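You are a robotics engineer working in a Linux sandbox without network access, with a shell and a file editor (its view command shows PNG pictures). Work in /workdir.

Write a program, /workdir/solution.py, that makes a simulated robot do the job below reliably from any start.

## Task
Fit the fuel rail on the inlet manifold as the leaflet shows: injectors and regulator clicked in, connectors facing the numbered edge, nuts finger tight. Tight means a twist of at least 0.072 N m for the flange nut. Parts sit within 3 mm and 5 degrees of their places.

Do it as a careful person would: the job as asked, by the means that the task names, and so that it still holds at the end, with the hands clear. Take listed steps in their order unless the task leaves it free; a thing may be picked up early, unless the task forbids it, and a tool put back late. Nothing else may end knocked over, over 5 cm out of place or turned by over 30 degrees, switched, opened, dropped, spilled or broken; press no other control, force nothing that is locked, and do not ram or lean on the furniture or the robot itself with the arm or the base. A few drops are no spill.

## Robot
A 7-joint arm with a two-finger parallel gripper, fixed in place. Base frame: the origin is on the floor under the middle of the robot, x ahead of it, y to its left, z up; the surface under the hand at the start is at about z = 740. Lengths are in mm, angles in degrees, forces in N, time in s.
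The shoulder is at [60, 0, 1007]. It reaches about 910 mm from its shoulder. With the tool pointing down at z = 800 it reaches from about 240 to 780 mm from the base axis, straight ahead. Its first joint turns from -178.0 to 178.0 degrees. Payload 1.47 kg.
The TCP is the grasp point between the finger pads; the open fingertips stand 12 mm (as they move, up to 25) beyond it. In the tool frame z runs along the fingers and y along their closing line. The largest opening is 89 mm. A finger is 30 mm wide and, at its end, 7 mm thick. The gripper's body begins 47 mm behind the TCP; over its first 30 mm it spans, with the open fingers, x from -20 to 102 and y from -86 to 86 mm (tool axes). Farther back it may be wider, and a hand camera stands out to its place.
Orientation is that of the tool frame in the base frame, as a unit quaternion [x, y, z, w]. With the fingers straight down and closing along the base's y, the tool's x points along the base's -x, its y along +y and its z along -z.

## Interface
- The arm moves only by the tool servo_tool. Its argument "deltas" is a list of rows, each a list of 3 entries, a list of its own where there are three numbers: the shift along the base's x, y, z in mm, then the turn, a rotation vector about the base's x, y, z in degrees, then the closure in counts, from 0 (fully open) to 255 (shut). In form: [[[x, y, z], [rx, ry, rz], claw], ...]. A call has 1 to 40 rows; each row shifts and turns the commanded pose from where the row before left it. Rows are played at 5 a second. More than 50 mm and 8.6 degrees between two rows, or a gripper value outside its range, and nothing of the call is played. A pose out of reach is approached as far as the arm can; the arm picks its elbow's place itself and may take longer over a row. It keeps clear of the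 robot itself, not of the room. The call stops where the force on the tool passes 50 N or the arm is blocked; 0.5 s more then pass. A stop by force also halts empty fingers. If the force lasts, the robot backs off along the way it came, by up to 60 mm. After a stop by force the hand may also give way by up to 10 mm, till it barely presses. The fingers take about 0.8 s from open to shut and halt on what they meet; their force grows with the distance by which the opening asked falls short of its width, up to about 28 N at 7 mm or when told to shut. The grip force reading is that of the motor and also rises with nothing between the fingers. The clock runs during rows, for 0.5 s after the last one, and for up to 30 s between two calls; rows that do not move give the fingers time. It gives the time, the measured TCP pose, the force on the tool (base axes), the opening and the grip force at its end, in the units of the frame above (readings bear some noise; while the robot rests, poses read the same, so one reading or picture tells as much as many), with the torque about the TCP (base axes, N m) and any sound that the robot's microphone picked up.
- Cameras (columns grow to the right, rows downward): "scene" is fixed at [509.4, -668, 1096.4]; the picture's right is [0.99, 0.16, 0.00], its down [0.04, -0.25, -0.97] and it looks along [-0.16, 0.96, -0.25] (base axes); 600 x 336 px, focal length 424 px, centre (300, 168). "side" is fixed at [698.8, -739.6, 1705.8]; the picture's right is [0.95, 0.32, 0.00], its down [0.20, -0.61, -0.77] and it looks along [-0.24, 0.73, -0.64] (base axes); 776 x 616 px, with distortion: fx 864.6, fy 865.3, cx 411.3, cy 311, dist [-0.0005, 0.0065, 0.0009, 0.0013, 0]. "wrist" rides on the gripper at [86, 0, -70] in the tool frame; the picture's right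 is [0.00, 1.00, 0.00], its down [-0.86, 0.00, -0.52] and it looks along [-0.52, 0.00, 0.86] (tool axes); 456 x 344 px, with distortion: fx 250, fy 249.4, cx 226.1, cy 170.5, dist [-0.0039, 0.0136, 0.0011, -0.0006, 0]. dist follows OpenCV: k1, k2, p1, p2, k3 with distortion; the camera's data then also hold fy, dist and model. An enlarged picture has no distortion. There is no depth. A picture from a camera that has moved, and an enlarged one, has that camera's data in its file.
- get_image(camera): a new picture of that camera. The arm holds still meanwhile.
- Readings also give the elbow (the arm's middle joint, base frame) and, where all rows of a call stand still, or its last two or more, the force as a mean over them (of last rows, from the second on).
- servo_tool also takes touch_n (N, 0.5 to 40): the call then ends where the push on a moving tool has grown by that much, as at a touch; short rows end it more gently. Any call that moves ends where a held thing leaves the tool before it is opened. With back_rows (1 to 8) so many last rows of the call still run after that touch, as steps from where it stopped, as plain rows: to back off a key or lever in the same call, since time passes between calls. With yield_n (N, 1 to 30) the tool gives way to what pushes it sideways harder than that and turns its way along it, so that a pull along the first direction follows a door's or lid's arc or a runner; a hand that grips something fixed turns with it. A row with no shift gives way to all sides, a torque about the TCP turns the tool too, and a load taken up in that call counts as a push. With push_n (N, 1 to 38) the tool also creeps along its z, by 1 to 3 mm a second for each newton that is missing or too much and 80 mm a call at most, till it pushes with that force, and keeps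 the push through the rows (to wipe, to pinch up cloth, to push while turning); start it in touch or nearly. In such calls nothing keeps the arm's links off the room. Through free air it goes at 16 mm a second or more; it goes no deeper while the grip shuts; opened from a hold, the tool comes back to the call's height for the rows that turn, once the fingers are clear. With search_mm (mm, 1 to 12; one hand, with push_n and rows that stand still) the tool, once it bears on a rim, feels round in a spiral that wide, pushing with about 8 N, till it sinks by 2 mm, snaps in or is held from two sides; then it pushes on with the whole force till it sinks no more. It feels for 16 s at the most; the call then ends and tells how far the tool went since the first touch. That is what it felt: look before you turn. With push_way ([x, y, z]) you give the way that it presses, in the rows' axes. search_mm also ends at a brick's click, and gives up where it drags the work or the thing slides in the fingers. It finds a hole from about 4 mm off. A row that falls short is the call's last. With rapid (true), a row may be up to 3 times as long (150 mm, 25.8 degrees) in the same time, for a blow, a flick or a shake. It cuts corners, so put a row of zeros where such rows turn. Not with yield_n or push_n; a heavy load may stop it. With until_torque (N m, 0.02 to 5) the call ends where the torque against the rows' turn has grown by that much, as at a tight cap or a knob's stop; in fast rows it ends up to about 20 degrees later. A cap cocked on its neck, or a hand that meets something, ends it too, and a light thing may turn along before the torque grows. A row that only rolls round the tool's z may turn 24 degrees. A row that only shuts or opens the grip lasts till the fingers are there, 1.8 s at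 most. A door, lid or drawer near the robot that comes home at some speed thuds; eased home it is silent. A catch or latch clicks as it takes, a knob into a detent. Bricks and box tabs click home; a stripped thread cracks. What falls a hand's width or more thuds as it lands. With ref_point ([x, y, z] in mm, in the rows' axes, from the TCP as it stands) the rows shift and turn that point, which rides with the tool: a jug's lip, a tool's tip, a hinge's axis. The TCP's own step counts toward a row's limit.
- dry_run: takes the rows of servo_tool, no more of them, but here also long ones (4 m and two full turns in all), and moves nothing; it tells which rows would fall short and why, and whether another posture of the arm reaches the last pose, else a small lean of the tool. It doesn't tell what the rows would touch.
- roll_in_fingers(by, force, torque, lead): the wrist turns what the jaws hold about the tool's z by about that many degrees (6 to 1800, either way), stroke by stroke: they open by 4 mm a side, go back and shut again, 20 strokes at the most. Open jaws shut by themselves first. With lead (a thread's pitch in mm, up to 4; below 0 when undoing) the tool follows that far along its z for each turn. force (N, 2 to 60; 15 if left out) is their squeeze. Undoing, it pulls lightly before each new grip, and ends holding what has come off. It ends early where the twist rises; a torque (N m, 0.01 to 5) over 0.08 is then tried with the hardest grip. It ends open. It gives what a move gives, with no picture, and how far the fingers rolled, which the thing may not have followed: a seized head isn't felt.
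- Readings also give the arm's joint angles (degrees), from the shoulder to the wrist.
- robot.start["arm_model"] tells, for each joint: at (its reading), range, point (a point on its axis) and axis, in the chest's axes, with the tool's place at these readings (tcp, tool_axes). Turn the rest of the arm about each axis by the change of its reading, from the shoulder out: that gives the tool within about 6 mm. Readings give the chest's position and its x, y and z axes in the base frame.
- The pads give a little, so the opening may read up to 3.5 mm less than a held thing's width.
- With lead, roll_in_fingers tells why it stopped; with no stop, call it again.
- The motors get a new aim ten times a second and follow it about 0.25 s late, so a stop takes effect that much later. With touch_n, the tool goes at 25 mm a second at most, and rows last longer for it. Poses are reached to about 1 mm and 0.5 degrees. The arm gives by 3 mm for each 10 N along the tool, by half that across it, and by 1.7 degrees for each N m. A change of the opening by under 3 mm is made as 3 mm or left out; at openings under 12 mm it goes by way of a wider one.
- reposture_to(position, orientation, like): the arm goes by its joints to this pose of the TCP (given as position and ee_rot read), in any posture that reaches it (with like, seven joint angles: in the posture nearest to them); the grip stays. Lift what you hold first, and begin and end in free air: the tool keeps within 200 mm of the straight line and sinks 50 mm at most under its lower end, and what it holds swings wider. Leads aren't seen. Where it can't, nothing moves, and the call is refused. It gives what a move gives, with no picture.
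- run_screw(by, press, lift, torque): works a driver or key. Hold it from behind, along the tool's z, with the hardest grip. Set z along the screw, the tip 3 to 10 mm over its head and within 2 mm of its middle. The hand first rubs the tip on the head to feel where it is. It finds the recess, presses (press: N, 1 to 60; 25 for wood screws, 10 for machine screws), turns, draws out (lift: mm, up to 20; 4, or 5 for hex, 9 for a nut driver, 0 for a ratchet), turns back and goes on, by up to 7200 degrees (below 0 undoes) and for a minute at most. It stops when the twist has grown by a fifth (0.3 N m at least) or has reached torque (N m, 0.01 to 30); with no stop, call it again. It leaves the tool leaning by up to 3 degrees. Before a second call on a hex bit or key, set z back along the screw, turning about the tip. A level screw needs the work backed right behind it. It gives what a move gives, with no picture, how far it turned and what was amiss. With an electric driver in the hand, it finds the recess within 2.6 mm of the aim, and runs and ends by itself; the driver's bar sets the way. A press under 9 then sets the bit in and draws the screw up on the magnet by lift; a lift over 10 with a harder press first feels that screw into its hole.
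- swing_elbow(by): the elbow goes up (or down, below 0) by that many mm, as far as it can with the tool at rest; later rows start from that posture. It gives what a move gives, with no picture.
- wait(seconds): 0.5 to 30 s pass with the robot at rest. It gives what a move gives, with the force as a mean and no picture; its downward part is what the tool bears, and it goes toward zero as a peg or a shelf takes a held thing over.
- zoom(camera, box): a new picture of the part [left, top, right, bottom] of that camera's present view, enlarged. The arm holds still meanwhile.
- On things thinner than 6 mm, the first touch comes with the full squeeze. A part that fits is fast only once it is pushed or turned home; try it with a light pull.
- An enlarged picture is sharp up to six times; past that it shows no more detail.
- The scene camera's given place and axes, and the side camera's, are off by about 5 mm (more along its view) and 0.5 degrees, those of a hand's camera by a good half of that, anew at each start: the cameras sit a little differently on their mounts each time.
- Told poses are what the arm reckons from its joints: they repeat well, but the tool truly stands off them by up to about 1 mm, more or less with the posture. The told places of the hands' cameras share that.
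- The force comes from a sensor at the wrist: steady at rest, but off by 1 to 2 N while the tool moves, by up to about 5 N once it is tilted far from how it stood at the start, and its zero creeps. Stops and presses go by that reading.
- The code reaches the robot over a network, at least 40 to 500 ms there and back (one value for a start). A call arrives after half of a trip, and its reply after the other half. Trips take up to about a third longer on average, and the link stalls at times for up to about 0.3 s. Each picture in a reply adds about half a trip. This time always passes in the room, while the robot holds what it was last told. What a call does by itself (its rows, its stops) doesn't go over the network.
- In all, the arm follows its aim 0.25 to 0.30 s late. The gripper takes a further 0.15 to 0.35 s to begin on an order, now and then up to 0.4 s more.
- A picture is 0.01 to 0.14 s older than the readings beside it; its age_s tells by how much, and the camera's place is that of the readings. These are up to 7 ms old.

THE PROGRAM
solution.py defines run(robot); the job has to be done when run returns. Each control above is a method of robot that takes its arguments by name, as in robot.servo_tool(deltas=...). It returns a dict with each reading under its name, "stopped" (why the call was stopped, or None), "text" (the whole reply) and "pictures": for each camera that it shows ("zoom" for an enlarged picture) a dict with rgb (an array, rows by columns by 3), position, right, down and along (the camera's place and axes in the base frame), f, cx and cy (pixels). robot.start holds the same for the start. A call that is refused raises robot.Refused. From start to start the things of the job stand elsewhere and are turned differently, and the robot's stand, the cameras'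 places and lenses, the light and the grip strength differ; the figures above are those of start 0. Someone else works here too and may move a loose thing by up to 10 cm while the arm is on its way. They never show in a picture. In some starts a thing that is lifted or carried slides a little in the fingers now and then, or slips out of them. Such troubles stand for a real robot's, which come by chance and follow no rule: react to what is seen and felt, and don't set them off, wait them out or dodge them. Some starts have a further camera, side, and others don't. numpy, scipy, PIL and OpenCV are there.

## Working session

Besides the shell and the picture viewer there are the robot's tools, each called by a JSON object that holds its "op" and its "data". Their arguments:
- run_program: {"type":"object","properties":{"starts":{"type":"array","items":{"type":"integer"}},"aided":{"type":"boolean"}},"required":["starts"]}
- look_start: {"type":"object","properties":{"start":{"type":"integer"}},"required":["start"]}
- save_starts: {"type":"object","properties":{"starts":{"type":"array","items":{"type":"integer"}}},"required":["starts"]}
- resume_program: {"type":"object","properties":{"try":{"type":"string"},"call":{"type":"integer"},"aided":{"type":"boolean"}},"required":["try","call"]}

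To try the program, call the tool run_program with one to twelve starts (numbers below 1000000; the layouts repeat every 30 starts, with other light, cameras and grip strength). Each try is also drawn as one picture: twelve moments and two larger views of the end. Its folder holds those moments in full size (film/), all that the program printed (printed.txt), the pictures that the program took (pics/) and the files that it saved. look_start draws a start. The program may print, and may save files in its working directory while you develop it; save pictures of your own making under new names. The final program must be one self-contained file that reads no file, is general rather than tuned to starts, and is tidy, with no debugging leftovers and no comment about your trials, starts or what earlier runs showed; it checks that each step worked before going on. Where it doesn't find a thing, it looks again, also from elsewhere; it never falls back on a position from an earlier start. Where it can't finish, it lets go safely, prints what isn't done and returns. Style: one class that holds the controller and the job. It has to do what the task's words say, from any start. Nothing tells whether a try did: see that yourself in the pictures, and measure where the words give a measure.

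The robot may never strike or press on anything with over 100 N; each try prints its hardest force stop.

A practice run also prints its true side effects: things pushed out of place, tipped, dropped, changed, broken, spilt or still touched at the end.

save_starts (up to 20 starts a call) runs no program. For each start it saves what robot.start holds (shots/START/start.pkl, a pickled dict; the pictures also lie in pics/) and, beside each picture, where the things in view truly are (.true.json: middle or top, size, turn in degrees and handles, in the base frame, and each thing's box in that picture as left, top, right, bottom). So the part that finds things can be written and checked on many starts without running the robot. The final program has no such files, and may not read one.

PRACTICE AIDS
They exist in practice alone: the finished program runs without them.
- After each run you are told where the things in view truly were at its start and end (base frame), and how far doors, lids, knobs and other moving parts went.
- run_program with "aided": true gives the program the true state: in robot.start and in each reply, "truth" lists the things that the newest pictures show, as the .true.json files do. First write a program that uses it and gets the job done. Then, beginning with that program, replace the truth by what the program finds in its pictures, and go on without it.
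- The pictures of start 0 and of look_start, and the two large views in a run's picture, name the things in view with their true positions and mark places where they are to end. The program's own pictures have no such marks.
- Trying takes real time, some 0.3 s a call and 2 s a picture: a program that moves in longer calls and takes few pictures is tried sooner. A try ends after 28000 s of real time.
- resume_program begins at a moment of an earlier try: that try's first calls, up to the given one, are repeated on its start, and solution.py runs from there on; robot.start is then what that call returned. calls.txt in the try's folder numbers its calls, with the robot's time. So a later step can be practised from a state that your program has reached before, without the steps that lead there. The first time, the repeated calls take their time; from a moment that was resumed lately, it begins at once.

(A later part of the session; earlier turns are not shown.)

```bash
cd /workdir; sed -n 1,420p job.py
```

```text
"""Fits the fuel rail on the inlet manifold: injectors, spacers, rail, nuts, regulator.

Lengths are in mm and angles in degrees. A pose is a 4 x 4 matrix in the base frame.
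Everything is found and measured with the wrist camera.
"""
import re
from itertools import product
from types import SimpleNamespace as Record

import cv2
import numpy as np
from numpy.linalg import inv, norm
from scipy.optimize import least_squares
from scipy.sparse.csgraph import dijkstra
from scipy.spatial.transform import Rotation


# ---------------------------------------------------------------- geometry

def shift(x=0.0, y=0.0, z=0.0):
    x, y, z = np.broadcast_arrays(x, y, z)
    pose = np.tile(np.eye(4), x.shape + (1, 1))
    pose[..., :3, 3] = np.stack([x, y, z], -1)
    return pose


def turn(x=0.0, y=0.0, z=0.0):
    """The rotation with this rotation vector."""
    vector = np.stack(np.broadcast_arrays(x, y, z), -1)
    pose = np.tile(np.eye(4), vector.shape[:-1] + (1, 1))
    matrices = Rotation.from_rotvec(vector.reshape(-1, 3), degrees=True).as_matrix()
    pose[..., :3, :3] = matrices.reshape(vector.shape + (3,))
    return pose


def frame(x, y, z, origin=(0, 0, 0)):
    pose = np.eye(4)
    pose[:3] = np.column_stack([x, y, z, origin])
    return pose


def apply(pose, points):
    points = np.asarray(points, float)
    if points.ndim == 1:
        return pose[..., :3, :3] @ points + pose[..., :3, 3]
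    return points @ np.swapaxes(pose[..., :3, :3], -1, -2) + pose[..., None, :3, 3]


def spin(start, goal):
    """The rotation vector that leads from one pose's orientation to another's."""
    relative = goal[..., :3, :3] @ np.swapaxes(start[..., :3, :3], -1, -2)
    return Rotation.from_matrix(relative).as_rotvec(degrees=True)


def unit(vector):
    return vector / (norm(vector, axis=-1, keepdims=True) + 1e-12)


def heading(vector):
    return np.degrees(np.arctan2(vector[..., 1], vector[..., 0]))


def wrap(angle):
    return (angle + 180) % 360 - 180


def ramp(value, low, high):
    return np.clip((value - low) / (high - low), 0, 1)


def downward(yaw, lean=0.0):
    """The tool pointing down with its camera toward yaw, its tip leaning the same way."""
    return turn(z=yaw) @ turn(y=-np.asarray(lean, float)) @ turn(x=180)


# ---------------------------------------------------------------- shapes

def box(colour, x, y, z, pose=np.eye(4)):
    limits = np.array([x, y, z], float)
    return Record(colour=colour, round=False, half=np.ptp(limits, axis=1) / 2,
                  pose=pose @ shift(*limits.mean(1)), corners=apply(pose, list(product(x, y, z))))


def rod(colour, z, radius, pose=np.eye(4), top=None, sides=32):
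    """A cylinder along z, or a cone if its top has another radius."""
    radii = (radius, radius if top is None else top)
    angles = np.linspace(0, 2 * np.pi, sides, endpoint=False)
    corners = [(r * np.cos(a), r * np.sin(a), h) for r, h in zip(radii, z) for a in angles]
    return Record(colour=colour, round=True, half=np.array([max(radii), (z[1] - z[0]) / 2]),
                  pose=pose @ shift(z=np.mean(z)), corners=apply(pose, corners))


def distance(solid, pose, points):
    """How far the points lie outside a solid of a thing that has this pose."""
    local = apply(inv(pose @ solid.pose), points)
    if solid.round:
        local = np.stack([np.hypot(local[:, 0], local[:, 1]), local[:, 2]], -1)
    excess = abs(local) - solid.half
    return norm(np.maximum(excess, 0), axis=1) + np.minimum(excess.max(1), 0)


TABLE = 740.0
UP = np.array([0.0, 0.0, 1.0])

# The manifold's frame lies on the table under the middle of the row of bosses: x runs from
# boss 1 to boss 4 and -y points at the numbered edge. A fitted part has the same axes.
BOSSES = [np.array([x, 0, 45]) for x in (-144.75, -48.25, 48.25, 144.75)]
STUDS = [np.array([x, 32.2, 133.5]) for x in (-96.5, 96.5)]
POST_TOP, SPACER_TOP, TAB_TOP = 94.0, 114.0, 119.0
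PILOT, PITCH = 7.2, 1.25  # how far a nut slides on before its thread takes, and the thread's pitch
TWIST = 0.12  # N m: finger tight, with a margin
TABS = [np.array([x, 32.2, 32]) for x in (-96.5, 96.5)]
SOCKET = np.array([169.3, 0, 44])

SHAPES = {
    'injector': [
        rod('grey', (0, 3), 4.9, top=6.25), rod('grey', (3, 12.6), 6.25), rod('grey', (12.6, 27.3), 10.5),
        rod('green', (27.3, 44.4), 10.5), rod('green', (44.4, 50.1), 10.5, top=5.8),
        rod('green', (50.1, 61.4), 5.8), rod('black', (61.4, 63.5), 7), rod('green', (63.5, 67), 5.7),
        box('green', (-7.45, 7.45), (-5.75, 5.75), (8, 26.1), shift(z=32.1) @ turn(x=62.4))],
    'regulator': [
        rod('gold', (0, 11), 6.1), rod('gold', (11, 16), 6.5, top=18.8), rod('gold', (16, 26), 18.8),
        rod('gold', (26, 30.5), 21), rod('gold', (30.5, 43), 18.7), rod('gold', (43, 45), 18.7, top=16),
        rod('gold', (45, 48.5), 16, top=3), rod('gold', (48.5, 61.5), 2.5)],
    'spacer': [rod('grey', (0, 20), 9.5)],
    'nut': [rod('grey', (0, 2), 8.2), rod('grey', (2, 10), 6.9)],
    'rail': [
        box('red', (-189, 185), (-11, 11), (12, 32)),
        rod('red', (32, 44), 11, shift(SOCKET[0])),
        rod('inlet', (189, 216), 5, shift(z=22) @ turn(y=-90)),
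        *[rod('red', (0, 12), 10.5, shift(x)) for x, _, _ in BOSSES],
        *[box('red', (x - 11, x + 11), (11, y), (26, 32)) for x, y, _ in TABS],
        *[rod('red', (26, 32), 11, shift(x, y)) for x, y, _ in TABS]],
    'injector block': [box('wood', (-62, 62), (-58, 58), (0, 22))],
    'regulator block': [box('wood', (-40, 40), (-40, 40), (0, 22))],
    'leaflet': [
        box('paper', (-210, 210), (0, 3), (0, 306), turn(x=-30)),
        box('foot', (-210, 210), (3, 193), (0, 2))],
    'manifold': [
        box('blue', (-222, 222), (-33, 101), (0, 8)), box('cast', (-193, 193), (-19, 72), (8, 20)),
        box('cast', (-183, 183), (118, 127), (30, 101)),
        *[rod('cast', (8, 12), 5, shift(x, y)) for x in (-213, 213) for y in (-23, 91)],
        *[rod('cast', (20, z), 13.3, shift(x)) for x, _, z in BOSSES],
        *[rod('cast', (20, 72), 19, shift(x, 40)) for x, _, _ in BOSSES],
        *[rod('cast', (32, 118), 20, shift(x, 0, 65) @ turn(x=-90)) for x, _, _ in BOSSES],
        *[rod('cast', (20, POST_TOP), 8, shift(x, y)) for x, y, _ in STUDS],
        *[rod('cast', (POST_TOP, z), 4, shift(x, y)) for x, y, z in STUDS]]}
CORNERS = {kind: np.vstack([s.corners for s in solids]) for kind, solids in SHAPES.items()}
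MIDDLE = {kind: (points.min(0) + points.max(0)) / 2 for kind, points in CORNERS.items()}
MIDDLE['injector'][1] = MIDDLE['rail'][1] = 0
RADIUS = {kind: norm(points - MIDDLE[kind], axis=1).max() for kind, points in CORNERS.items()}

# How each kind is searched for: how many there are, its colours, the height at which these
# lie, the turns to try and the ways in which it can rest.
UPRIGHT = [np.eye(4)]
LOOKS = {
    'manifold': Record(count=1, tries=3, colours=['blue'], height=8, yaws=range(0, 360, 3), rests=UPRIGHT),
    'injector block': Record(count=1, tries=4, colours=['wood'], height=22, yaws=range(0, 180, 6), rests=UPRIGHT),
    'regulator block': Record(count=1, tries=4, colours=['wood'], height=22, yaws=range(0, 90, 6), rests=UPRIGHT),
    'rail': Record(count=1, tries=3, colours=['red'], height=28, yaws=range(0, 360, 3),
                   rests=[turn(x=tilt) for tilt in (0, 90)]),
    'regulator': Record(count=1, tries=3, colours=['gold'], height=21, yaws=range(0, 360, 12),
                        rests=[turn(y=tilt) for tilt in (90, 51, 133, 0, 180)]),
    'injector': Record(count=4, tries=8, colours=['green', 'grey'], height=11, yaws=range(0, 360, 10),
                       rests=[turn(y=90) @ turn(z=-roll) for roll in (0, 55, 90, 125, 180)] + [turn(x=62)])}

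# On an end, nuts and spacers are told apart by the height and the radius of their bore's mouth.
TINY = {'spacer': (20, 5.5), 'nut': (10, 4.4)}

# On their side, they are known by their edges: the height of the axis, the score that counts as
# a find, and prisms (from, to, radius, facets that face up, weight).
ON_SIDE = {'spacer': (9.5, 0.5, [(0, 20, 9.5, 12, 1)]),
           'nut': (6.6, 0.4, [(0, 1.3, 8.2, 12, 0.25), (1.3, 10, 7.6, 3, 1)])}

# Where the fingers can pinch each kind: a point and the closing directions in its own frame,
# its width there, and what it costs to choose that pinch.
AROUND = turn(z=np.arange(0, 360, 15))[:, :3, 0]
NEAR_X, NEAR_Y = (turn(z=np.add.outer((0, 180), (0, -5, 5, -10, 10)).ravel())[:, :3, axis] for axis in (0, 1))
Y, Z = np.eye(3)[1:]
ANY_YAW = turn(z=np.arange(0, 360, 30))
PINCHES = {
    'injector': [((0, -8.2, 39), NEAR_Y, 37.4, 0), ((0, 0, 31), NEAR_X, 21, 0),
                 ((0, 0, 20), AROUND, 21, 6), ((0, 0, 33.5), [Z, -Z], 67, 8), ((0, 0, 56), AROUND, 12, 14)],
    'regulator': [((0, 0, 28.3), AROUND, 42, 0), ((0, 0, 30.75), [Z, -Z], 61.5, 14)],
    'spacer': [((0, 0, 13), AROUND, 19, 0)],
    'nut': [((0, 0, 7), AROUND, 13.8, 0), ((0, 0, 1), AROUND, 16.4, 10)],
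    'rail': [((x, 0, 22), [way, -way], width, abs(x) / 6) for way, width, x in
             [(Y, 22, x) for x in (0, -20, 20, -45, 45)] + [(Z, 20, x) for x in (0, -15, 15)]]}

# The parts that plug in: the holes of their blocks, the radius of a hole and how deep they go.
HOLES = {'injector': [(4 + x, y, 22) for x in (-30, 30) for y in (-29, 29)], 'regulator': [(0, 0, 22)]}
BORES = {'injector': 7.5, 'regulator': 6.7}
DEPTHS = {'injector': 12.6, 'regulator': 10.5}


def thing(kind, pose, fixed=False):
    return Record(kind=kind, pose=pose, fixed=fixed, score=1.0, doubt=0.0, moves=0)


def middle(item):
    return apply(item.pose, MIDDLE[item.kind])


def resting(kind, attitude):
    """The pose of a thing that rests on z = 0 in this attitude, its middle over the origin."""
    pose = attitude @ shift(*-MIDDLE[kind])
    return shift(z=-apply(pose, CORNERS[kind])[:, 2].min()) @ pose


# ---------------------------------------------------------------- the hand

FULL_GAP = 88.8
SWIVEL = 99  # the first joint's limit, which keeps the arm off the pole on its stand
STEEPEST = 75  # the tool's greatest lean near the table
STILL = [(np.zeros(3), np.zeros(3))]
CAMERA = frame([0, 1, 0], [-0.8562, 0, -0.5166], [-0.5166, 0, 0.8562], [86, 0, -70])


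def fingertip(gap):
    """How far the fingertips stand beyond the TCP."""
    return np.sqrt(55 ** 2 - (gap / 2 - 8.9) ** 2) - 30.04


def hand_balls(gap):
    """Balls (x, y, z, radius) in the tool's frame that cover the hand."""
    tip, inner = fingertip(gap), gap / 2
    finger = [(x, inner + 3.5, tip - 3.5 - back, 4) for x in np.linspace(-11.5, 11.5, 5)
              for back in np.linspace(0, 33, 7)]
    finger += [(x, inner + 9, tip - 12.5 - back, 5) for x in (-3.5, 3.5) for back in range(0, 29, 7)]
    finger += [(x, inner + 11.5, tip - 46, 8) for x in (-8, 0, 8)]
    knuckle = (inner + 20, tip - 58)
    elbow = (np.interp(gap, (19, 47, 89), (52, 64, 78)), -np.interp(gap, (19, 47, 89), (50, 58, 74)))
    finger += [(0, y, z, 12) for y, z in np.linspace(knuckle, elbow, 4)]
    finger += [(0, y, z, 15) for y, z in np.linspace(elbow, (45, -100), 4)[1:]]
    body = [(x, y, -59, 14) for x in (-12, 12) for y in np.linspace(-38, 38, 5)]
    body += [(0, y, -92, 33) for y in (-22, 22)] + [(0, y, -135, 46) for y in (-10, 10)]
    body += [(0, 0, -180, 50), (0, 0, -225, 52)] + [(-45, y, z, 15) for y in (-7, 7) for z in (-91, -103, -116)]
    body += [(91, 0, -83, 24), (70, 0, -95, 15), (50, 0, -106, 15)]
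    return np.vstack([finger, np.array(finger) * [1, -1, 1, 1], body])


def headroom(tool, gap):
    """How far the hand stays above the table."""
    balls = hand_balls(gap)
    return (apply(tool, balls[:, :3])[:, 2] - balls[:, 3]).min() - TABLE


def part_balls(kind):
    """Balls (x, y, z, radius) in a part's frame that cover it."""
    balls = []
    for solid in SHAPES[kind]:
        half = solid.half[[0, 0, 1]] if solid.round else solid.half
        longest = half.argmax()
        radius = np.sort(half)[1]
        for along in np.linspace(-1, 1, int(half[longest] / radius) * 2 - 1) * (half[longest] - radius):
            balls.append([*apply(solid.pose, np.eye(3)[longest] * along), radius + 2])
    return np.array(balls)


# ---------------------------------------------------------------- pictures

def project(view, points):
    local = (np.asarray(points, float) - view.pose[:3, 3]) @ view.pose[:3, :3]
    return local[..., :2] / np.maximum(local[..., 2:], 5) * view.f + view.centre


def sample(image, view, points):
    """The image's values where a list or a grid of points appears in the view."""
    pixels = project(view, points).astype(np.float32)
    values = cv2.remap(image, np.atleast_2d(pixels[..., 0]), np.atleast_2d(pixels[..., 1]), cv2.INTER_LINEAR)
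    return values.reshape(pixels.shape[:-1])


def paint(image, pixels, value):
    hull = cv2.convexHull(np.round(np.clip(pixels, -3e4, 3e4) * 8).astype(np.int32))
    cv2.fillConvexPoly(image, hull, value, shift=3)


def table_colour(pictures):
    pixels = np.vstack([cv2.blur(rgb.astype(np.float32), (5, 5)).reshape(-1, 3) for rgb in pictures])
    red, green, blue = pixels.T
    dull_green = (green > 1.1 * red) & (green < 1.5 * red) & (green > 1.1 * blue) & (green > 35)
    return np.median(pixels[dull_green], axis=0) if dull_green.any() else np.median(pixels, axis=0)


def classify(rgb, table):
    """For each colour, a map from 0 to 1. The table's colour sets the white balance."""
    balanced = cv2.GaussianBlur(rgb.astype(np.float32), (0, 0), 0.7) * np.float32([64, 80, 70] / table)
    logs = np.log(balanced + 3)
    a, b = logs[..., 0] - logs[..., 1], logs[..., 2] - logs[..., 1]
    grey = ramp(np.hypot(a, b), 0.19, 0.09)
    return {'green': np.maximum(ramp(a, -0.35, -0.65), ramp(a, -0.25, -0.35) * ramp(balanced[..., 1] - balanced[..., 0], 28, 44)),
            'red': ramp(a, 0.3, 0.55),
            'gold': ramp(b, -0.4, -0.62) * ramp(a, -0.2, -0.05),
            'wood': ramp(a - b, 0.1, 0.26) * ramp(a, -0.02, 0.08) * ramp(a, 0.45, 0.35) * ramp(b, -0.5, -0.4),
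            'blue': ramp(b - a, 0.08, 0.24) * ramp(b, 0, 0.06),
            'table': ramp(np.hypot(a + 0.2, b + 0.12), 0.16, 0.1) * ramp(balanced[..., 1], 25, 35),
            'grey': grey, 'paper': ramp(a, -0.14, -0.06) * ramp(balanced.mean(2), 62, 82),
            'light': balanced.mean(2),
            'green tint': -a, 'grey tint': a, 'red tint': a, 'gold tint': a - 2 * b}


def mosaic(views, masks, colours, grid):
    """Colour maps over a level grid of points, from the views that look down most steeply."""
    total = np.full(grid.shape[:2], 1e-9, np.float32)
    maps = {colour: np.zeros_like(total) for colour in colours}
    for view, mask in zip(views, masks):
        weight = sample(mask, view, grid) * unit(view.pose[:3, 3] - grid)[..., 2].astype(np.float32) ** 20
        total += weight
        for colour in colours:
            maps[colour] += weight * sample(view.maps[colour], view, grid)
    return {colour: maps[colour] / total for colour in colours}


def level_grid(centre, half, step):
    offsets = np.arange(-round(half / step), round(half / step) + 1) * step
    x, y = np.meshgrid(offsets, offsets)
    return centre + np.stack([x, y, 0 * x], -1)


def stencil(kind, pose, step):
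    """For each colour of a thing seen from above: weights, positive on it and negative around it."""
    rim = max(2, round(np.clip(RADIUS[kind] / 8, 4, 12) / step))
    half = int(RADIUS[kind] / step) + rim
    labels = np.zeros((2 * half + 1,) * 2, np.uint8)
    colours = LOOKS[kind].colours
    for solid in sorted(SHAPES[kind], key=lambda s: (pose @ s.pose)[2, 3]):
        label = colours.index(solid.colour) + 1 if solid.colour in colours else 0
        paint(labels, apply(pose, solid.corners)[:, :2] / step + half, label)
    weights = {}
    for label, colour in enumerate(colours, 1):
        inside = np.float32(labels == label)
        around = cv2.dilate(inside, cv2.getStructuringElement(cv2.MORPH_ELLIPSE, (2 * rim + 1,) * 2)) - inside
        weights[colour] = (inside / inside.sum() - around / around.sum()) / (1 if label == 1 else 4)
    return weights


def outline(view, item, colours):
    """Points on the visible outline of a thing's colours, with their outward normals."""
    eye = view.pose[:3, 3]
    labels = np.zeros_like(view.seen)
    edges = {colour: [] for colour in colours}
    for solid in sorted(SHAPES[item.kind], key=lambda s: -norm((item.pose @ s.pose)[:3, 3] - eye)):
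        corners = apply(item.pose, solid.corners)
        pixels = project(view, corners)
        paint(labels, pixels, colours.index(solid.colour) + 1 if solid.colour in colours else 0)
        if solid.colour in colours:
            starts = corners[cv2.convexHull(np.float32(pixels), returnPoints=False)[:, 0]]
            sides = np.roll(starts, -1, 0) - starts
            normals = unit(np.cross(sides, starts - eye))
            normals *= np.sign(((starts - corners.mean(0)) * normals).sum(1))[:, None]
            marks = np.concatenate([[0], np.cumsum(norm(sides, axis=1))])
            along = np.arange(0, marks[-1], np.clip(RADIUS[item.kind] / 40, 0.7, 3))
            index = np.searchsorted(marks, along, 'right') - 1
            points = starts[index] + unit(sides[index]) * (along - marks[index])[:, None]
            edges[solid.colour].append(np.hstack([points, normals[index]]))
    for label, colour in enumerate(colours, 1):
        points, normals = np.hsplit(np.vstack(edges[colour]), 2)
        margin = normals * max(0.8, 1.5 * norm(middle(item) - eye) / view.f)
        own = np.float32(labels == label)
        keep = (sample(own, view, points - margin) > 0.5) & (sample(own, view, points + margin) < 0.5)
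        keep &= np.minimum(sample(view.open, view, points + margin), sample(view.open, view, points - margin)) > 0.9
        if keep.any():
            yield colour, points[keep], normals[keep]


def colour_edges(profiles):
    """Where along each profile a colour map ends, and how clearly."""
    sums = np.cumsum(profiles - 0.5, axis=1) - 0.002 * abs(np.arange(41) - 20)
    peak = sums.max(1)
    return sums.argmax(1) + 0.5, ramp(peak, 0, 4) * ramp(peak - sums[:, -1], 0, 4)


def tint_edges(profiles):
    """Where along each profile a tint falls most steeply, and how clearly."""
    fall = -np.gradient(cv2.GaussianBlur(profiles, (9, 3), 1.5), axis=1) * np.hanning(61)[10:-10]
    crest = np.maximum(fall - 0.6 * fall.max(1, keepdims=True), 0) + 1e-9
    return crest @ np.arange(41) / crest.sum(1), ramp(fall.max(1), 0.004, 0.02)


def fit(item, views, slack, reach=6.0, axes=np.eye(4), colours=None, sharp=False):
    """Moves a thing's pose until its outline lies on the colour edges, and scores the result.

    slack: how far it may be off along and about the three axes. sharp: for close views.
    """
    colours = colours or LOOKS[item.kind].colours
    basis = np.kron(np.eye(2), axes[:3, :3])
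    stiffness = np.diag(1 / np.square(slack))
    moved = np.zeros(6)
    item.score = 0.0
    for span in np.geomspace(reach, max(1.5, reach / 5), 9):
        centre = middle(item)
        rows, errors, weights, scores = [], [], [], []
        for view in views:
            pixel = norm(centre - view.pose[:3, 3]) / view.f
            steps = np.linspace(-1, 1, 41) * max(span, 2.5 * pixel)
            for colour, points, normals in outline(view, item, colours):
                profiles = sample(view.maps[colour + ' tint' * sharp], view, points[:, None] + normals[:, None] * steps[:, None])
                edges, quality = tint_edges(profiles) if sharp else colour_edges(profiles)
                share = 1.0 if colour == colours[0] else 0.3
                rows.append(np.hstack([normals, np.radians(np.cross(points - centre, normals))]) @ basis)
                errors.append(np.interp(edges, np.arange(41), steps))
                inliers = quality / (1 + (errors[-1] / (0.4 * steps[-1])) ** 2)
                weights.append(share * inliers / (0.5 + pixel) ** 2)
                if share == 1:
                    scores.append(inliers if sharp else profiles[:, :18].mean(1) - profiles[:, 23:].mean(1))
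        if not scores:
            break
        rows, errors, weights = np.vstack(rows), np.concatenate(errors), np.concatenate(weights)
        step = np.linalg.solve(rows.T * weights @ rows + stiffness, rows.T @ (weights * errors) - stiffness @ moved)
        moved += step
        step = basis @ step
        item.pose = shift(*(centre + step[:3])) @ turn(*step[3:]) @ shift(*-centre) @ item.pose
        item.score = float(np.concatenate(scores).mean())
    return item


def settle(item, views):
    """Fits a lying part closely, and lets it rest on the table where it nearly does."""
    fit(item, views, (5, 5, 3, 10, 10, 20), 2.5, sharp=True)
```

```bash
cd /workdir; sed -n 420,830p job.py
```

```text
    fit(item, views, (5, 5, 3, 10, 10, 20), 2.5, sharp=True)
    axis, centre = item.pose[:3, 2], middle(item)
    if abs(axis[2]) < 0.08:
        level = turn(*np.degrees(axis[2]) * np.cross(UP, axis))
        item.pose = shift(*centre) @ level @ shift(*-centre) @ item.pose
        fit(item, views, (5, 5, 3, 10, 0.01, 20), 2.0, turn(z=heading(axis)), sharp=True)
    hover = apply(item.pose, CORNERS[item.kind])[:, 2].min() - TABLE
    if abs(hover) < 4:
        item.pose = shift(z=-hover) @ item.pose


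def evidence(item, views):
    """How many more pixels of a thing's main colour than of others lie where its pose puts that colour."""
    total = 0.0
    colour = LOOKS[item.kind].colours[0]
    for view in views:
        mask = np.zeros_like(view.open)
        for solid in sorted(SHAPES[item.kind], key=lambda s: -norm((item.pose @ s.pose - view.pose)[:3, 3])):
            paint(mask, project(view, apply(item.pose, solid.corners)), float(solid.colour == colour))
        total += (mask * view.open * (view.maps[colour] - 0.35)).sum()
    return total


def spots(maps, step):
    """Maps of how much each point looks like a nut or a spacer on the table, and how bright it is."""
    def around(image, radius):
        offsets = np.int32(np.round(radius / step * turn(z=np.arange(16) * 22.5)[:, :2, 0]))
        return np.array([np.roll(image, offset, (0, 1)) for offset in offsets])

    light, tint = (cv2.GaussianBlur(image, (0, 0), 1 / step) for image in (np.log(maps['light'] + 5), maps['grey tint']))
    scores = []
    for radius in (3, 6):
        brighter = around(light, radius) - around(light, 14)
        contrast = np.minimum(abs(brighter), 0.4) + 3 * np.clip(around(tint, radius) - around(tint, 14), 0, 0.25)
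        scores.append(np.sort(contrast, axis=0)[4] * ramp(around(maps['grey'], radius).mean(0), 0.2, 0.7))
    bare = around(maps['table'] + maps['wood'] + maps['blue'] + 0.3 * maps['grey'], 15).mean(0)
    return np.mean(scores, axis=0) * ramp(bare, 0.15, 0.55), brighter.mean(0)


def ring(view, centre, radius, reach, sign=1):
    """The centre of a level circle near a point, or None. sign: 1 if it is darker inside, else -1."""
    step = 0.15
    grid = level_grid(centre, radius + reach + 1.5, step)
    light = view.maps['light']
    image = cv2.GaussianBlur(np.log(sample(light, view, grid) + 10), (0, 0), 1.2)
    slopes = np.gradient(image)[::-1]
    strength = np.hypot(*slopes)
    offsets = level_grid(np.zeros(3), radius + 1, step)
    band = np.exp(-0.5 * ((norm(offsets, axis=2) - radius) / 0.3) ** 2)
    kernels = np.float32(unit(offsets) * band[..., None] / band.sum())
    votes = sign * sum(cv2.matchTemplate(np.float32(slopes[i] / (strength + np.percentile(strength, 90) + 1e-6)),
                                         kernels[..., i].copy(), cv2.TM_CCORR) for i in (0, 1))
    row, column = np.array(np.unravel_index(votes.argmax(), votes.shape)) + len(offsets) // 2
    centre = grid[row, column]
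    spokes = turn(z=np.arange(0, 360, 4))[:, :3, 0]
    design = np.column_stack([spokes[:, :2], np.ones(len(spokes))])
    steps = np.linspace(-0.9, 0.9, 45)
    for _ in range(2):
        profile = sample(light, view, centre + spokes[:, None] * (radius + steps)[:, None])
        rise = np.maximum(sign * np.gradient(profile, axis=1), 0)
        rise = np.maximum(rise - rise.max(1, keepdims=True) / 2, 0) + 1e-9
        edges = rise @ steps / rise.sum(1)
        weights = np.ones(len(edges))
        for _ in range(8):
            answer = np.linalg.lstsq(design * weights[:, None], edges * weights, rcond=None)[0]
            errors = edges - design @ answer
            weights = 1 / np.sqrt(1 + (errors / 0.08) ** 2)
        centre, radius = centre + [answer[0], answer[1], 0], radius + answer[2]
    whole = sample(view.seen, view, centre + spokes * radius).mean() > 0.7
    return centre if whole and votes.max() > 0.2 and np.median(abs(errors)) < 0.15 else None


def on_side(kind, views, point, floor):
    """The nut or spacer on its side that best explains the edges near a point. From a score of 1 it is a find."""
    height, enough, prisms = ON_SIDE[kind]
    marks, weights = [], []
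    for start, end, radius, facets, weight in prisms:
        first, last = (apply(turn(z=np.linspace(90, 270, facets + 1)), (radius, 0, z)) for z in (start, end))
        lengthwise = list(zip(first, last))[::1 if facets == 3 else facets]
        for a, b in [*zip(first, first[1:]), *zip(last, last[1:]), *lengthwise]:
            marks += [(mark, mark + (b - a) / 99) for mark in np.linspace(a, b, round(2 * norm(b - a)), endpoint=False)]
            weights += [weight] * (len(marks) - len(weights))
    marks, weights = np.array(marks), np.array(weights)[:, None] / sum(weights)
    step, size = 0.4, 40
    centre = np.array([point[0], point[1], floor + height])
    grid = level_grid(centre, 36, step)
    poses = shift(*centre) @ turn(z=np.arange(0, 360, 6)) @ turn(y=90) @ shift(*-MIDDLE[kind])
    scores = np.zeros((len(poses), *np.subtract(grid.shape[:2], 2 * size)))
    for view in views:
        down, right = np.gradient(cv2.GaussianBlur(np.log(sample(view.maps['light'], view, grid) + 10), (0, 0), 0.8), step)
        slopes = (right + 1j * down) ** 2 / (right ** 2 + down ** 2 + 0.08 ** 2)
        slopes = cv2.GaussianBlur(np.float32(np.dstack([slopes.real, slopes.imag])), (0, 0), 0.8)
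        eye = view.pose[:3, 3]
        for pose, score in zip(poses, scores):
            rays = apply(pose, marks) - eye
            points, ahead = np.swapaxes(eye - centre + rays * (centre[2] - eye[2]) / rays[..., 2:], 0, 1)
            columns, rows = np.clip(np.int32(np.round(points[:, :2].T / step)) + size, 0, 2 * size)
            template = np.zeros((2 * size + 1, 2 * size + 1, 2), np.float32)
            np.add.at(template, (rows, columns), -weights * turn(z=2 * heading(ahead - points))[:, :2, 0])
            score += cv2.matchTemplate(slopes, template, cv2.TM_CCORR) / len(views)
    best, row, column = np.unravel_index(scores.argmax(), scores.shape)
    item = thing(kind, shift(*grid[row + size, column + size] - centre) @ poses[best])
    item.score = scores.max() / enough
    return item


class FuelRailJob:
    """The controller and the job. A step that goes wrong raises RuntimeError and is tried again."""

    def __init__(self, robot):
        self.robot = robot
        self.arm = {key: np.array(value, float) for key, value in robot.start['arm_model'].items()}
        self.chest = np.array(robot.start['chest position'])
        self.shoulder = self.chest + self.arm['point'][0]
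        self.lens = robot.start['pictures']['wrist']
        self.mount = np.eye(4)
        self.table = self.bench = self.manifold = self.held = self.slipped_at = None
        self.things, self.mirages, self.misses = [], [], []
        self.claw = self.tries = 0
        self.clicked = False
        self.note(robot.start)

    # ------------------------------------------------------------ the arm and its room

    def note(self, reply):
        self.reply = reply
        self.tool = shift(*reply['position'])
        self.tool[:3, :3] = Rotation.from_quat(reply['ee_rot']).as_matrix()
        self.gap = reply['finger_gap']
        for sound in re.findall('snap|click|pop', str(reply.get('heard'))):
            self.clicked = sound != 'pop'
        if self.held and self.held.firm and (abs(self.gap - self.held.width) > 2.5 or 'left the tool' in str(reply['stopped'])):
            self.held.firm, self.slipped_at = False, self.tool[:3, 3]
            raise RuntimeError(f'the {self.held.kind} slipped')
        return reply['stopped']

    def bearing(self, point):
        return heading(point - self.shoulder)

    def polar(self, bearing, radius, height):
        """The shift to a point given around the arm's first joint."""
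        angle = np.radians(bearing)
        return shift(self.shoulder[0] + radius * np.cos(angle), self.shoulder[1] + radius * np.sin(angle), height)

    def forward(self, joints):
        """Tool poses, joint points and joint axes for rows of joint angles."""
        link = np.tile(shift(*self.chest), (len(joints), 1, 1))
        points, axes = [], []
        for angles, point, axis in zip((joints - self.arm['at']).T, self.arm['point'], unit(self.arm['axis'])):
            points.append(apply(link, point))
            axes.append(link[:, :3, :3] @ axis)
            link = link @ shift(*point) @ turn(*np.outer(axis, angles)) @ shift(*-point)
        return link @ frame(*self.arm['tool_axes'], self.arm['tcp']), np.stack(points, 1), np.stack(axes, 1)

    def solve(self, poses):
        """Joint angles with the elbow up, and how strained they are (infinite out of reach)."""
        joints = np.tile([0.0, 20, 0, 105, 0, 60, 0], (len(poses), 1))
        joints[:, 0] = self.bearing(poses[:, :3, 3])
        yaws = heading(np.stack([poses[:, 0, 0] - poses[:, 1, 1], poses[:, 1, 0] + poses[:, 0, 1]], -1))
        joints[:, 6] = wrap(joints[:, 0] - yaws)
        for step in range(24):
            tools, points, axes = self.forward(joints)
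            error = np.hstack([(poses - tools)[:, :3, 3] / 300, np.radians(spin(tools, poses))])
            columns = np.concatenate([np.cross(axes, tools[:, None, :3, 3] - points) / 300, axes], 2)
            jacobian = np.swapaxes(columns, 1, 2)
            change = np.zeros_like(joints)
            change[:, 2] = -0.4 * np.radians(joints[:, 2]) * (step < 17)
            wanted = error[..., None] - jacobian @ change[..., None]
            change += (columns @ np.linalg.solve(jacobian @ columns + 1e-3 * np.eye(6), wanted))[..., 0]
            joints += np.degrees(change / np.maximum(1, abs(change).max(1, keepdims=True) / 0.35))
        joints[:, 6] = wrap(joints[:, 6])
        swivel, roll, twist = abs(joints[:, [0, 4, 6]].T)
        elbow, wrist = joints[:, 3], joints[:, 5]
        strain = 6 * (ramp(elbow, 135, 178) + ramp(elbow, 35, 15) + ramp(wrist, 45, 15) + ramp(roll, 60, 120))
        strain += 4 * ramp(twist, 130, 165) + 8 * ramp(twist, 160, 170) + twist / 90 + 6 * ramp(swivel, 85, SWIVEL)
        fine = (norm(error, axis=1) < 0.004) & (15 < elbow) & (elbow < 178) & (15 < wrist) & (wrist < 150)
        return joints, np.where(fine & (swivel < SWIVEL) & (roll < 120) & (twist < 170), strain, np.inf)

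    def room(self, points, radii, things):
        """How far each ball stays from the things, up to 30 mm."""
        flat, radii = points.reshape(-1, 3), np.broadcast_to(radii, points.shape[:-1]).ravel()
        room = np.full(len(flat), 30.0)
        for item in things:
            corners = apply(item.pose, CORNERS[item.kind])
            excess = np.maximum(corners.min(0) - flat, flat - corners.max(0)).max(1)
            near = np.flatnonzero(excess < radii + 30)
            for solid in SHAPES[item.kind] if len(near) else ():
                room[near] = np.minimum(room[near], distance(solid, item.pose, flat[near]) - radii[near])
        return room.reshape(points.shape[:-1])

    def others(self, item):
        return [other for other in self.things if other is not item]

    def clearance(self, poses, gap, things, laden=False):
        """The room left around the hand, and if laden around what it holds, at each pose."""
        balls = hand_balls(gap)
        if laden and self.held:
            load = part_balls(self.held.kind)
            balls = np.vstack([balls, np.column_stack([apply(self.held.grip, load[:, :3]), load[:, 3]])])
        points = apply(poses, balls[:, :3])
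        above = points[..., 2] - balls[:, 3] - TABLE + np.where(balls[:, 3] < 6, 8, 0)
        return np.minimum(self.room(points, balls[:, 3], things), above).min(1)

    def arm_clearance(self, joints):
        _, points, _ = self.forward(joints)
        centres = np.swapaxes(np.linspace(points[:, 3], points[:, 4], 6), 0, 1)
        return np.minimum(self.room(centres, 65, self.things), centres[..., 2] - 65 - TABLE).min(1)

    def way_out(self, tools, gap, things, aslant=False):
        """For each pose, the shift to where the hand stands free, and the least room on that way.

        The way leads straight up or, if aslant and there is more room so, back along the fingers.
        """
        shifts, rooms = np.zeros((len(tools), 3)), np.zeros(len(tools))
        for ways in (np.tile(UP, (len(tools), 1)), -tools[:, :3, 2])[:1 + aslant]:
            between_pads = abs((ways * tools[:, :3, 1]).sum(1)) < 0.2
            going = np.flatnonzero((rooms < 8) & (between_pads | (not aslant)))
            lengths, least = np.zeros((2, len(tools)))
            least[going] = 30
            for length in (8, 18, 30, 42, 60, 80, 105):
                room = self.clearance(shift(*length * ways[going].T) @ tools[going], gap, things)
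                lengths[going], least[going] = length, np.minimum(least[going], room)
                going = going[(room > rooms[going]) & ((length < 40) | (room < 14))]
                if not len(going):
                    break
            better = least > rooms
            shifts[better], rooms[better] = (ways * lengths[:, None])[better], least[better]
        return shifts, rooms

    def rate(self, poses, gap, things, costs=0.0, most=40, enter=None):
        """What each pose costs for tight room and strain. The cheapest are judged, the rest cost infinity.

        enter: the hand must also be free to come to it, 'straight' from above or 'aslant'.
        """
        costs, rated = costs + np.zeros(len(poses)), np.full(len(poses), np.inf)
        wanted = np.flatnonzero(np.isfinite(costs))
        room = self.clearance(poses[wanted], gap, things)
        costs[wanted] += np.where(room > 0.5, 12 * ramp(room, 6, 0.5) + 2 * ramp(room, 20, 6), np.inf)
        order = np.argsort(costs)[:np.isfinite(costs).sum()]
        for first in range(0, len(order), 100):
            batch = order[first:first + 100]
            joints, strain = self.solve(poses[batch])
            rated[batch] = np.where(self.arm_clearance(joints) > 10, costs[batch] + strain, np.inf)
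            batch = batch[np.isfinite(rated[batch])]
            if enter and len(batch):
                shifts, room = self.way_out(poses[batch], gap, things, enter == 'aslant')
                free = (room > 1) & np.isfinite(self.solve(shift(*shifts.T) @ poses[batch])[1])
                rated[batch] += np.where(free, 3 * ramp(room, 10, 5) + 12 * ramp(room, 5, 1), np.inf)
            if np.isfinite(rated).sum() >= most:
                break
        return rated

    # ------------------------------------------------------------ moving

    def play(self, rows, **options):
        """Plays rows of (shift, turn) and tells why they stopped, if they did."""
        for first in range(0, len(rows), 40):
            deltas = [[np.float64(move).tolist(), np.float64(twist).tolist(), self.claw]
                      for move, twist in rows[first:first + 40]]
            stopped = self.note(self.robot.servo_tool(deltas=deltas, **options))
            if stopped:
                return stopped
        return None

    def follow(self, path, step=40.0, **options):
        rows, here = [], self.tool
        for goal in path:
            move, twist = (goal - here)[:3, 3], spin(here, goal)
            count = int(max(norm(move) / step, norm(twist) / 8)) + 1
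            rows += [(move / count, twist / count)] * count
            here = goal
        return self.play(rows + STILL, **options)

    def set_gap(self, gap):
        self.claw = int(np.clip(round(255 * (1 - gap / FULL_GAP)), 0, 255))
        self.play(STILL)

    def spread(self, gap):
        """Sets the empty hand's opening, and first goes up if the fingers would meet something."""
        sweep = np.linspace(self.gap, gap, int(abs(gap - self.gap) / 12) + 2)[1:]
        if abs(gap - self.gap) > 2 and min(self.clearance(self.tool[None], g, self.things)[0] for g in sweep) < 5:
            self.travel(self.lookout(self.bearing(self.tool[:3, 3])))
        self.set_gap(gap)

    def lower(self, depth, force, step=1.0):
        """Goes down until a touch of this force, and tells whether there was one."""
        count = int(np.ceil(abs(depth) / step))
        return self.play([(-UP * depth / count, 0 * UP)] * count + STILL, touch_n=force) is not None

    def move_by(self, offset):
        goal = shift(*offset) @ self.tool
        stopped = self.follow([goal], step=15)
        if stopped and 'blocked' in stopped:
            self.reposture(goal)
        elif stopped:
            raise RuntimeError(f'stopped on the way out: {stopped}')

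    def rise(self, height):
        self.move_by(height * UP)

    def route(self, goal):
        """The shortest clear path to a pose, by way of raised and sidelong poses where they are needed."""
        stops = [self.tool, goal]
        for end in stops[:2]:
            bearing = self.bearing(end[:3, 3])
            yaw = bearing - np.clip(self.solve(end[None])[0][0, 6], -120, 120)
            stops += [shift(z=rise) @ end for rise in (25, 50, 90, 140, 200, 270)] + [end @ shift(z=-70)]
            stops += [shift(*side) @ end for side in apply(turn(z=bearing + np.arange(90, 271, 45)), (100, 0, 10))]
            stops += [self.polar(bearing, 420, z) @ downward(yaw) for z in (920, 1000, 1090)]
        stops = np.array(stops)
        joints, strain = self.solve(stops)
        strain[:2] = 0
        lengths = norm(stops[:, None, :3, 3] - stops[:, :3, 3], axis=2) + 20 + strain + strain[:, None]
        if self.held:
            loads = apply(inv(self.manifold.pose), apply(stops @ self.held.grip, MIDDLE[self.held.kind]))
            x, y, _ = np.linspace(loads[:, None], loads[None], 20).T
            lengths *= 1 + 3 * ((abs(x) < 235) & (-45 < y) & (y < 140)).mean(2)
        end_room = self.clearance(stops[:2], self.gap, self.things, True) - 2
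        legs = {}

        def leg(a, b):
            straight = norm(stops[a, :2, 3] - stops[b, :2, 3]) < 1 and norm(spin(stops[a], stops[b])) < 1
            count = int(max(abs(joints[a] - joints[b]).max() / 3, norm((stops[a] - stops[b])[:3, 3]) / 15)) + 2
            angles = np.linspace(joints[a], joints[b], count)
            path = self.forward(angles)[0]
            path[:, 2, 3] = np.linspace(stops[a, 2, 3], stops[b, 2, 3], count)
            path[-1] = stops[b]
            needed = np.full(count, 22.0)
            for end, room in zip(stops, end_room):
                away = norm((path - end)[:, :2, 3], axis=1) + abs(spin(path, end)).max(1)
                needed = np.minimum(needed, room + away / 6)
            if (self.clearance(path, self.gap, self.things, True) < needed).any() or self.arm_clearance(angles).min() < 5:
                lengths[a, b] = np.inf
            return path[-1:] if straight else path[::-2][::-1]

        while True:
            before = dijkstra(lengths, indices=0, return_predecessors=True)[1]
            if before[1] < 0:
                raise RuntimeError('no clear way for the hand')
            steps = [(before[1], 1)]
            while steps[0][0]:
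                steps.insert(0, (before[steps[0][0]], steps[0][0]))
            legs.update({step: leg(*step) for step in steps if step not in legs})
            if all(np.isfinite(lengths[step]) for step in steps):
                return [pose for step in steps for pose in legs[step]]

    def travel(self, goal):
        stopped = self.follow(self.route(goal), step=48)
        if stopped:
            raise RuntimeError(f'stopped on the way: {stopped}')
        swivel, shoulder, drift = self.reply['joint angles'][:3]
        if abs(drift) > (20 if abs(swivel) < 88 else 6) and not self.held:
            if goal[2, 3] > 1000:
                self.reposture(goal)
            elif abs(shoulder) > 12:
                self.note(self.robot.swing_elbow(by=150))
        if norm((goal - self.tool)[:3, 3]) > 5 or norm(spin(self.tool, goal)) > 3:
            raise RuntimeError('the arm fell short')

    def reposture(self, goal):
        """Moves by the joints to a pose, into the plain posture with the elbow up."""
        self.note(self.robot.reposture_to(position=goal[:3, 3].tolist(),
                                          orientation=Rotation.from_matrix(goal[:3, :3]).as_quat().tolist(),
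                                          like=self.solve(goal[None])[0][0].tolist()))

    def lookout(self, bearing):
        """A pose high over the table from which the camera looks outward."""
        bearing = np.clip(bearing, 6 - SWIVEL, SWIVEL - 6)
        return self.polar(bearing, 460, 1085) @ downward(bearing, 28)

    # ------------------------------------------------------------ seeing

    def picture(self, point=None, half=None):
        """A view from the wrist camera, enlarged to half mm around a point if one is given."""
        size = np.array(self.lens['rgb'].shape[1::-1], float)
        centre, extent = size / 2, size / 2
        if point is not None:
            local = apply(inv(self.tool @ CAMERA), point)
            extent = extent * np.clip(self.lens['f'] * half / local[2] / extent[1], 1 / 6, 1)
            centre = local[:2] / local[2] * self.lens['f'] + [self.lens['cx'], self.lens['cy']]
            centre = np.clip(centre, extent, size - extent)
        shot = self.robot.zoom(camera='wrist', box=[*map(float, centre - extent), *map(float, centre + extent)])
        return self.develop(shot['pictures']['zoom'], self.tool, self.gap)

    def develop(self, picture, tool, gap):
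        """A view: the picture's colour maps, its camera and where the hand doesn't cover it."""
        told = frame(picture['right'], picture['down'], picture['along'], picture['position'])
        view = Record(rgb=picture['rgb'], told=told, pose=told @ self.mount, f=picture['f'],
                      centre=np.array([picture['cx'], picture['cy']]),
                      seen=np.ones(picture['rgb'].shape[:2], np.float32))
        balls = hand_balls(gap)
        centres = apply(tool, balls[:, :3])
        depths = apply(inv(view.pose), centres)[:, 2]
        for pixel, depth, radius in zip(project(view, centres), depths, balls[:, 3]):
            if depth > 40 and radius < 20:
                cv2.circle(view.seen, np.int32(pixel).tolist(), int((radius + 5) * view.f / depth), 0, -1)
        view.open = view.seen
        if self.table is not None:
            view.maps = classify(view.rgb, self.table)
        return view

    def all_of(self, kind, fixed=False):
        return [item for item in self.things if item.kind == kind and item.fixed == fixed]

    def uncovered(self, view, kind):
        """Where in the view a thing of this kind could show, and nothing known could be taken for it."""
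        mask = view.seen.copy()
        for item in self.things:
            alike = 'block' in item.kind if 'block' in kind else kind in TINY and item.kind in ('injector', 'regulator', 'rail', 'leaflet')
            for solid in SHAPES[item.kind] if item.fixed or item.kind != kind else ():
                corners = apply(item.pose, solid.corners)
```

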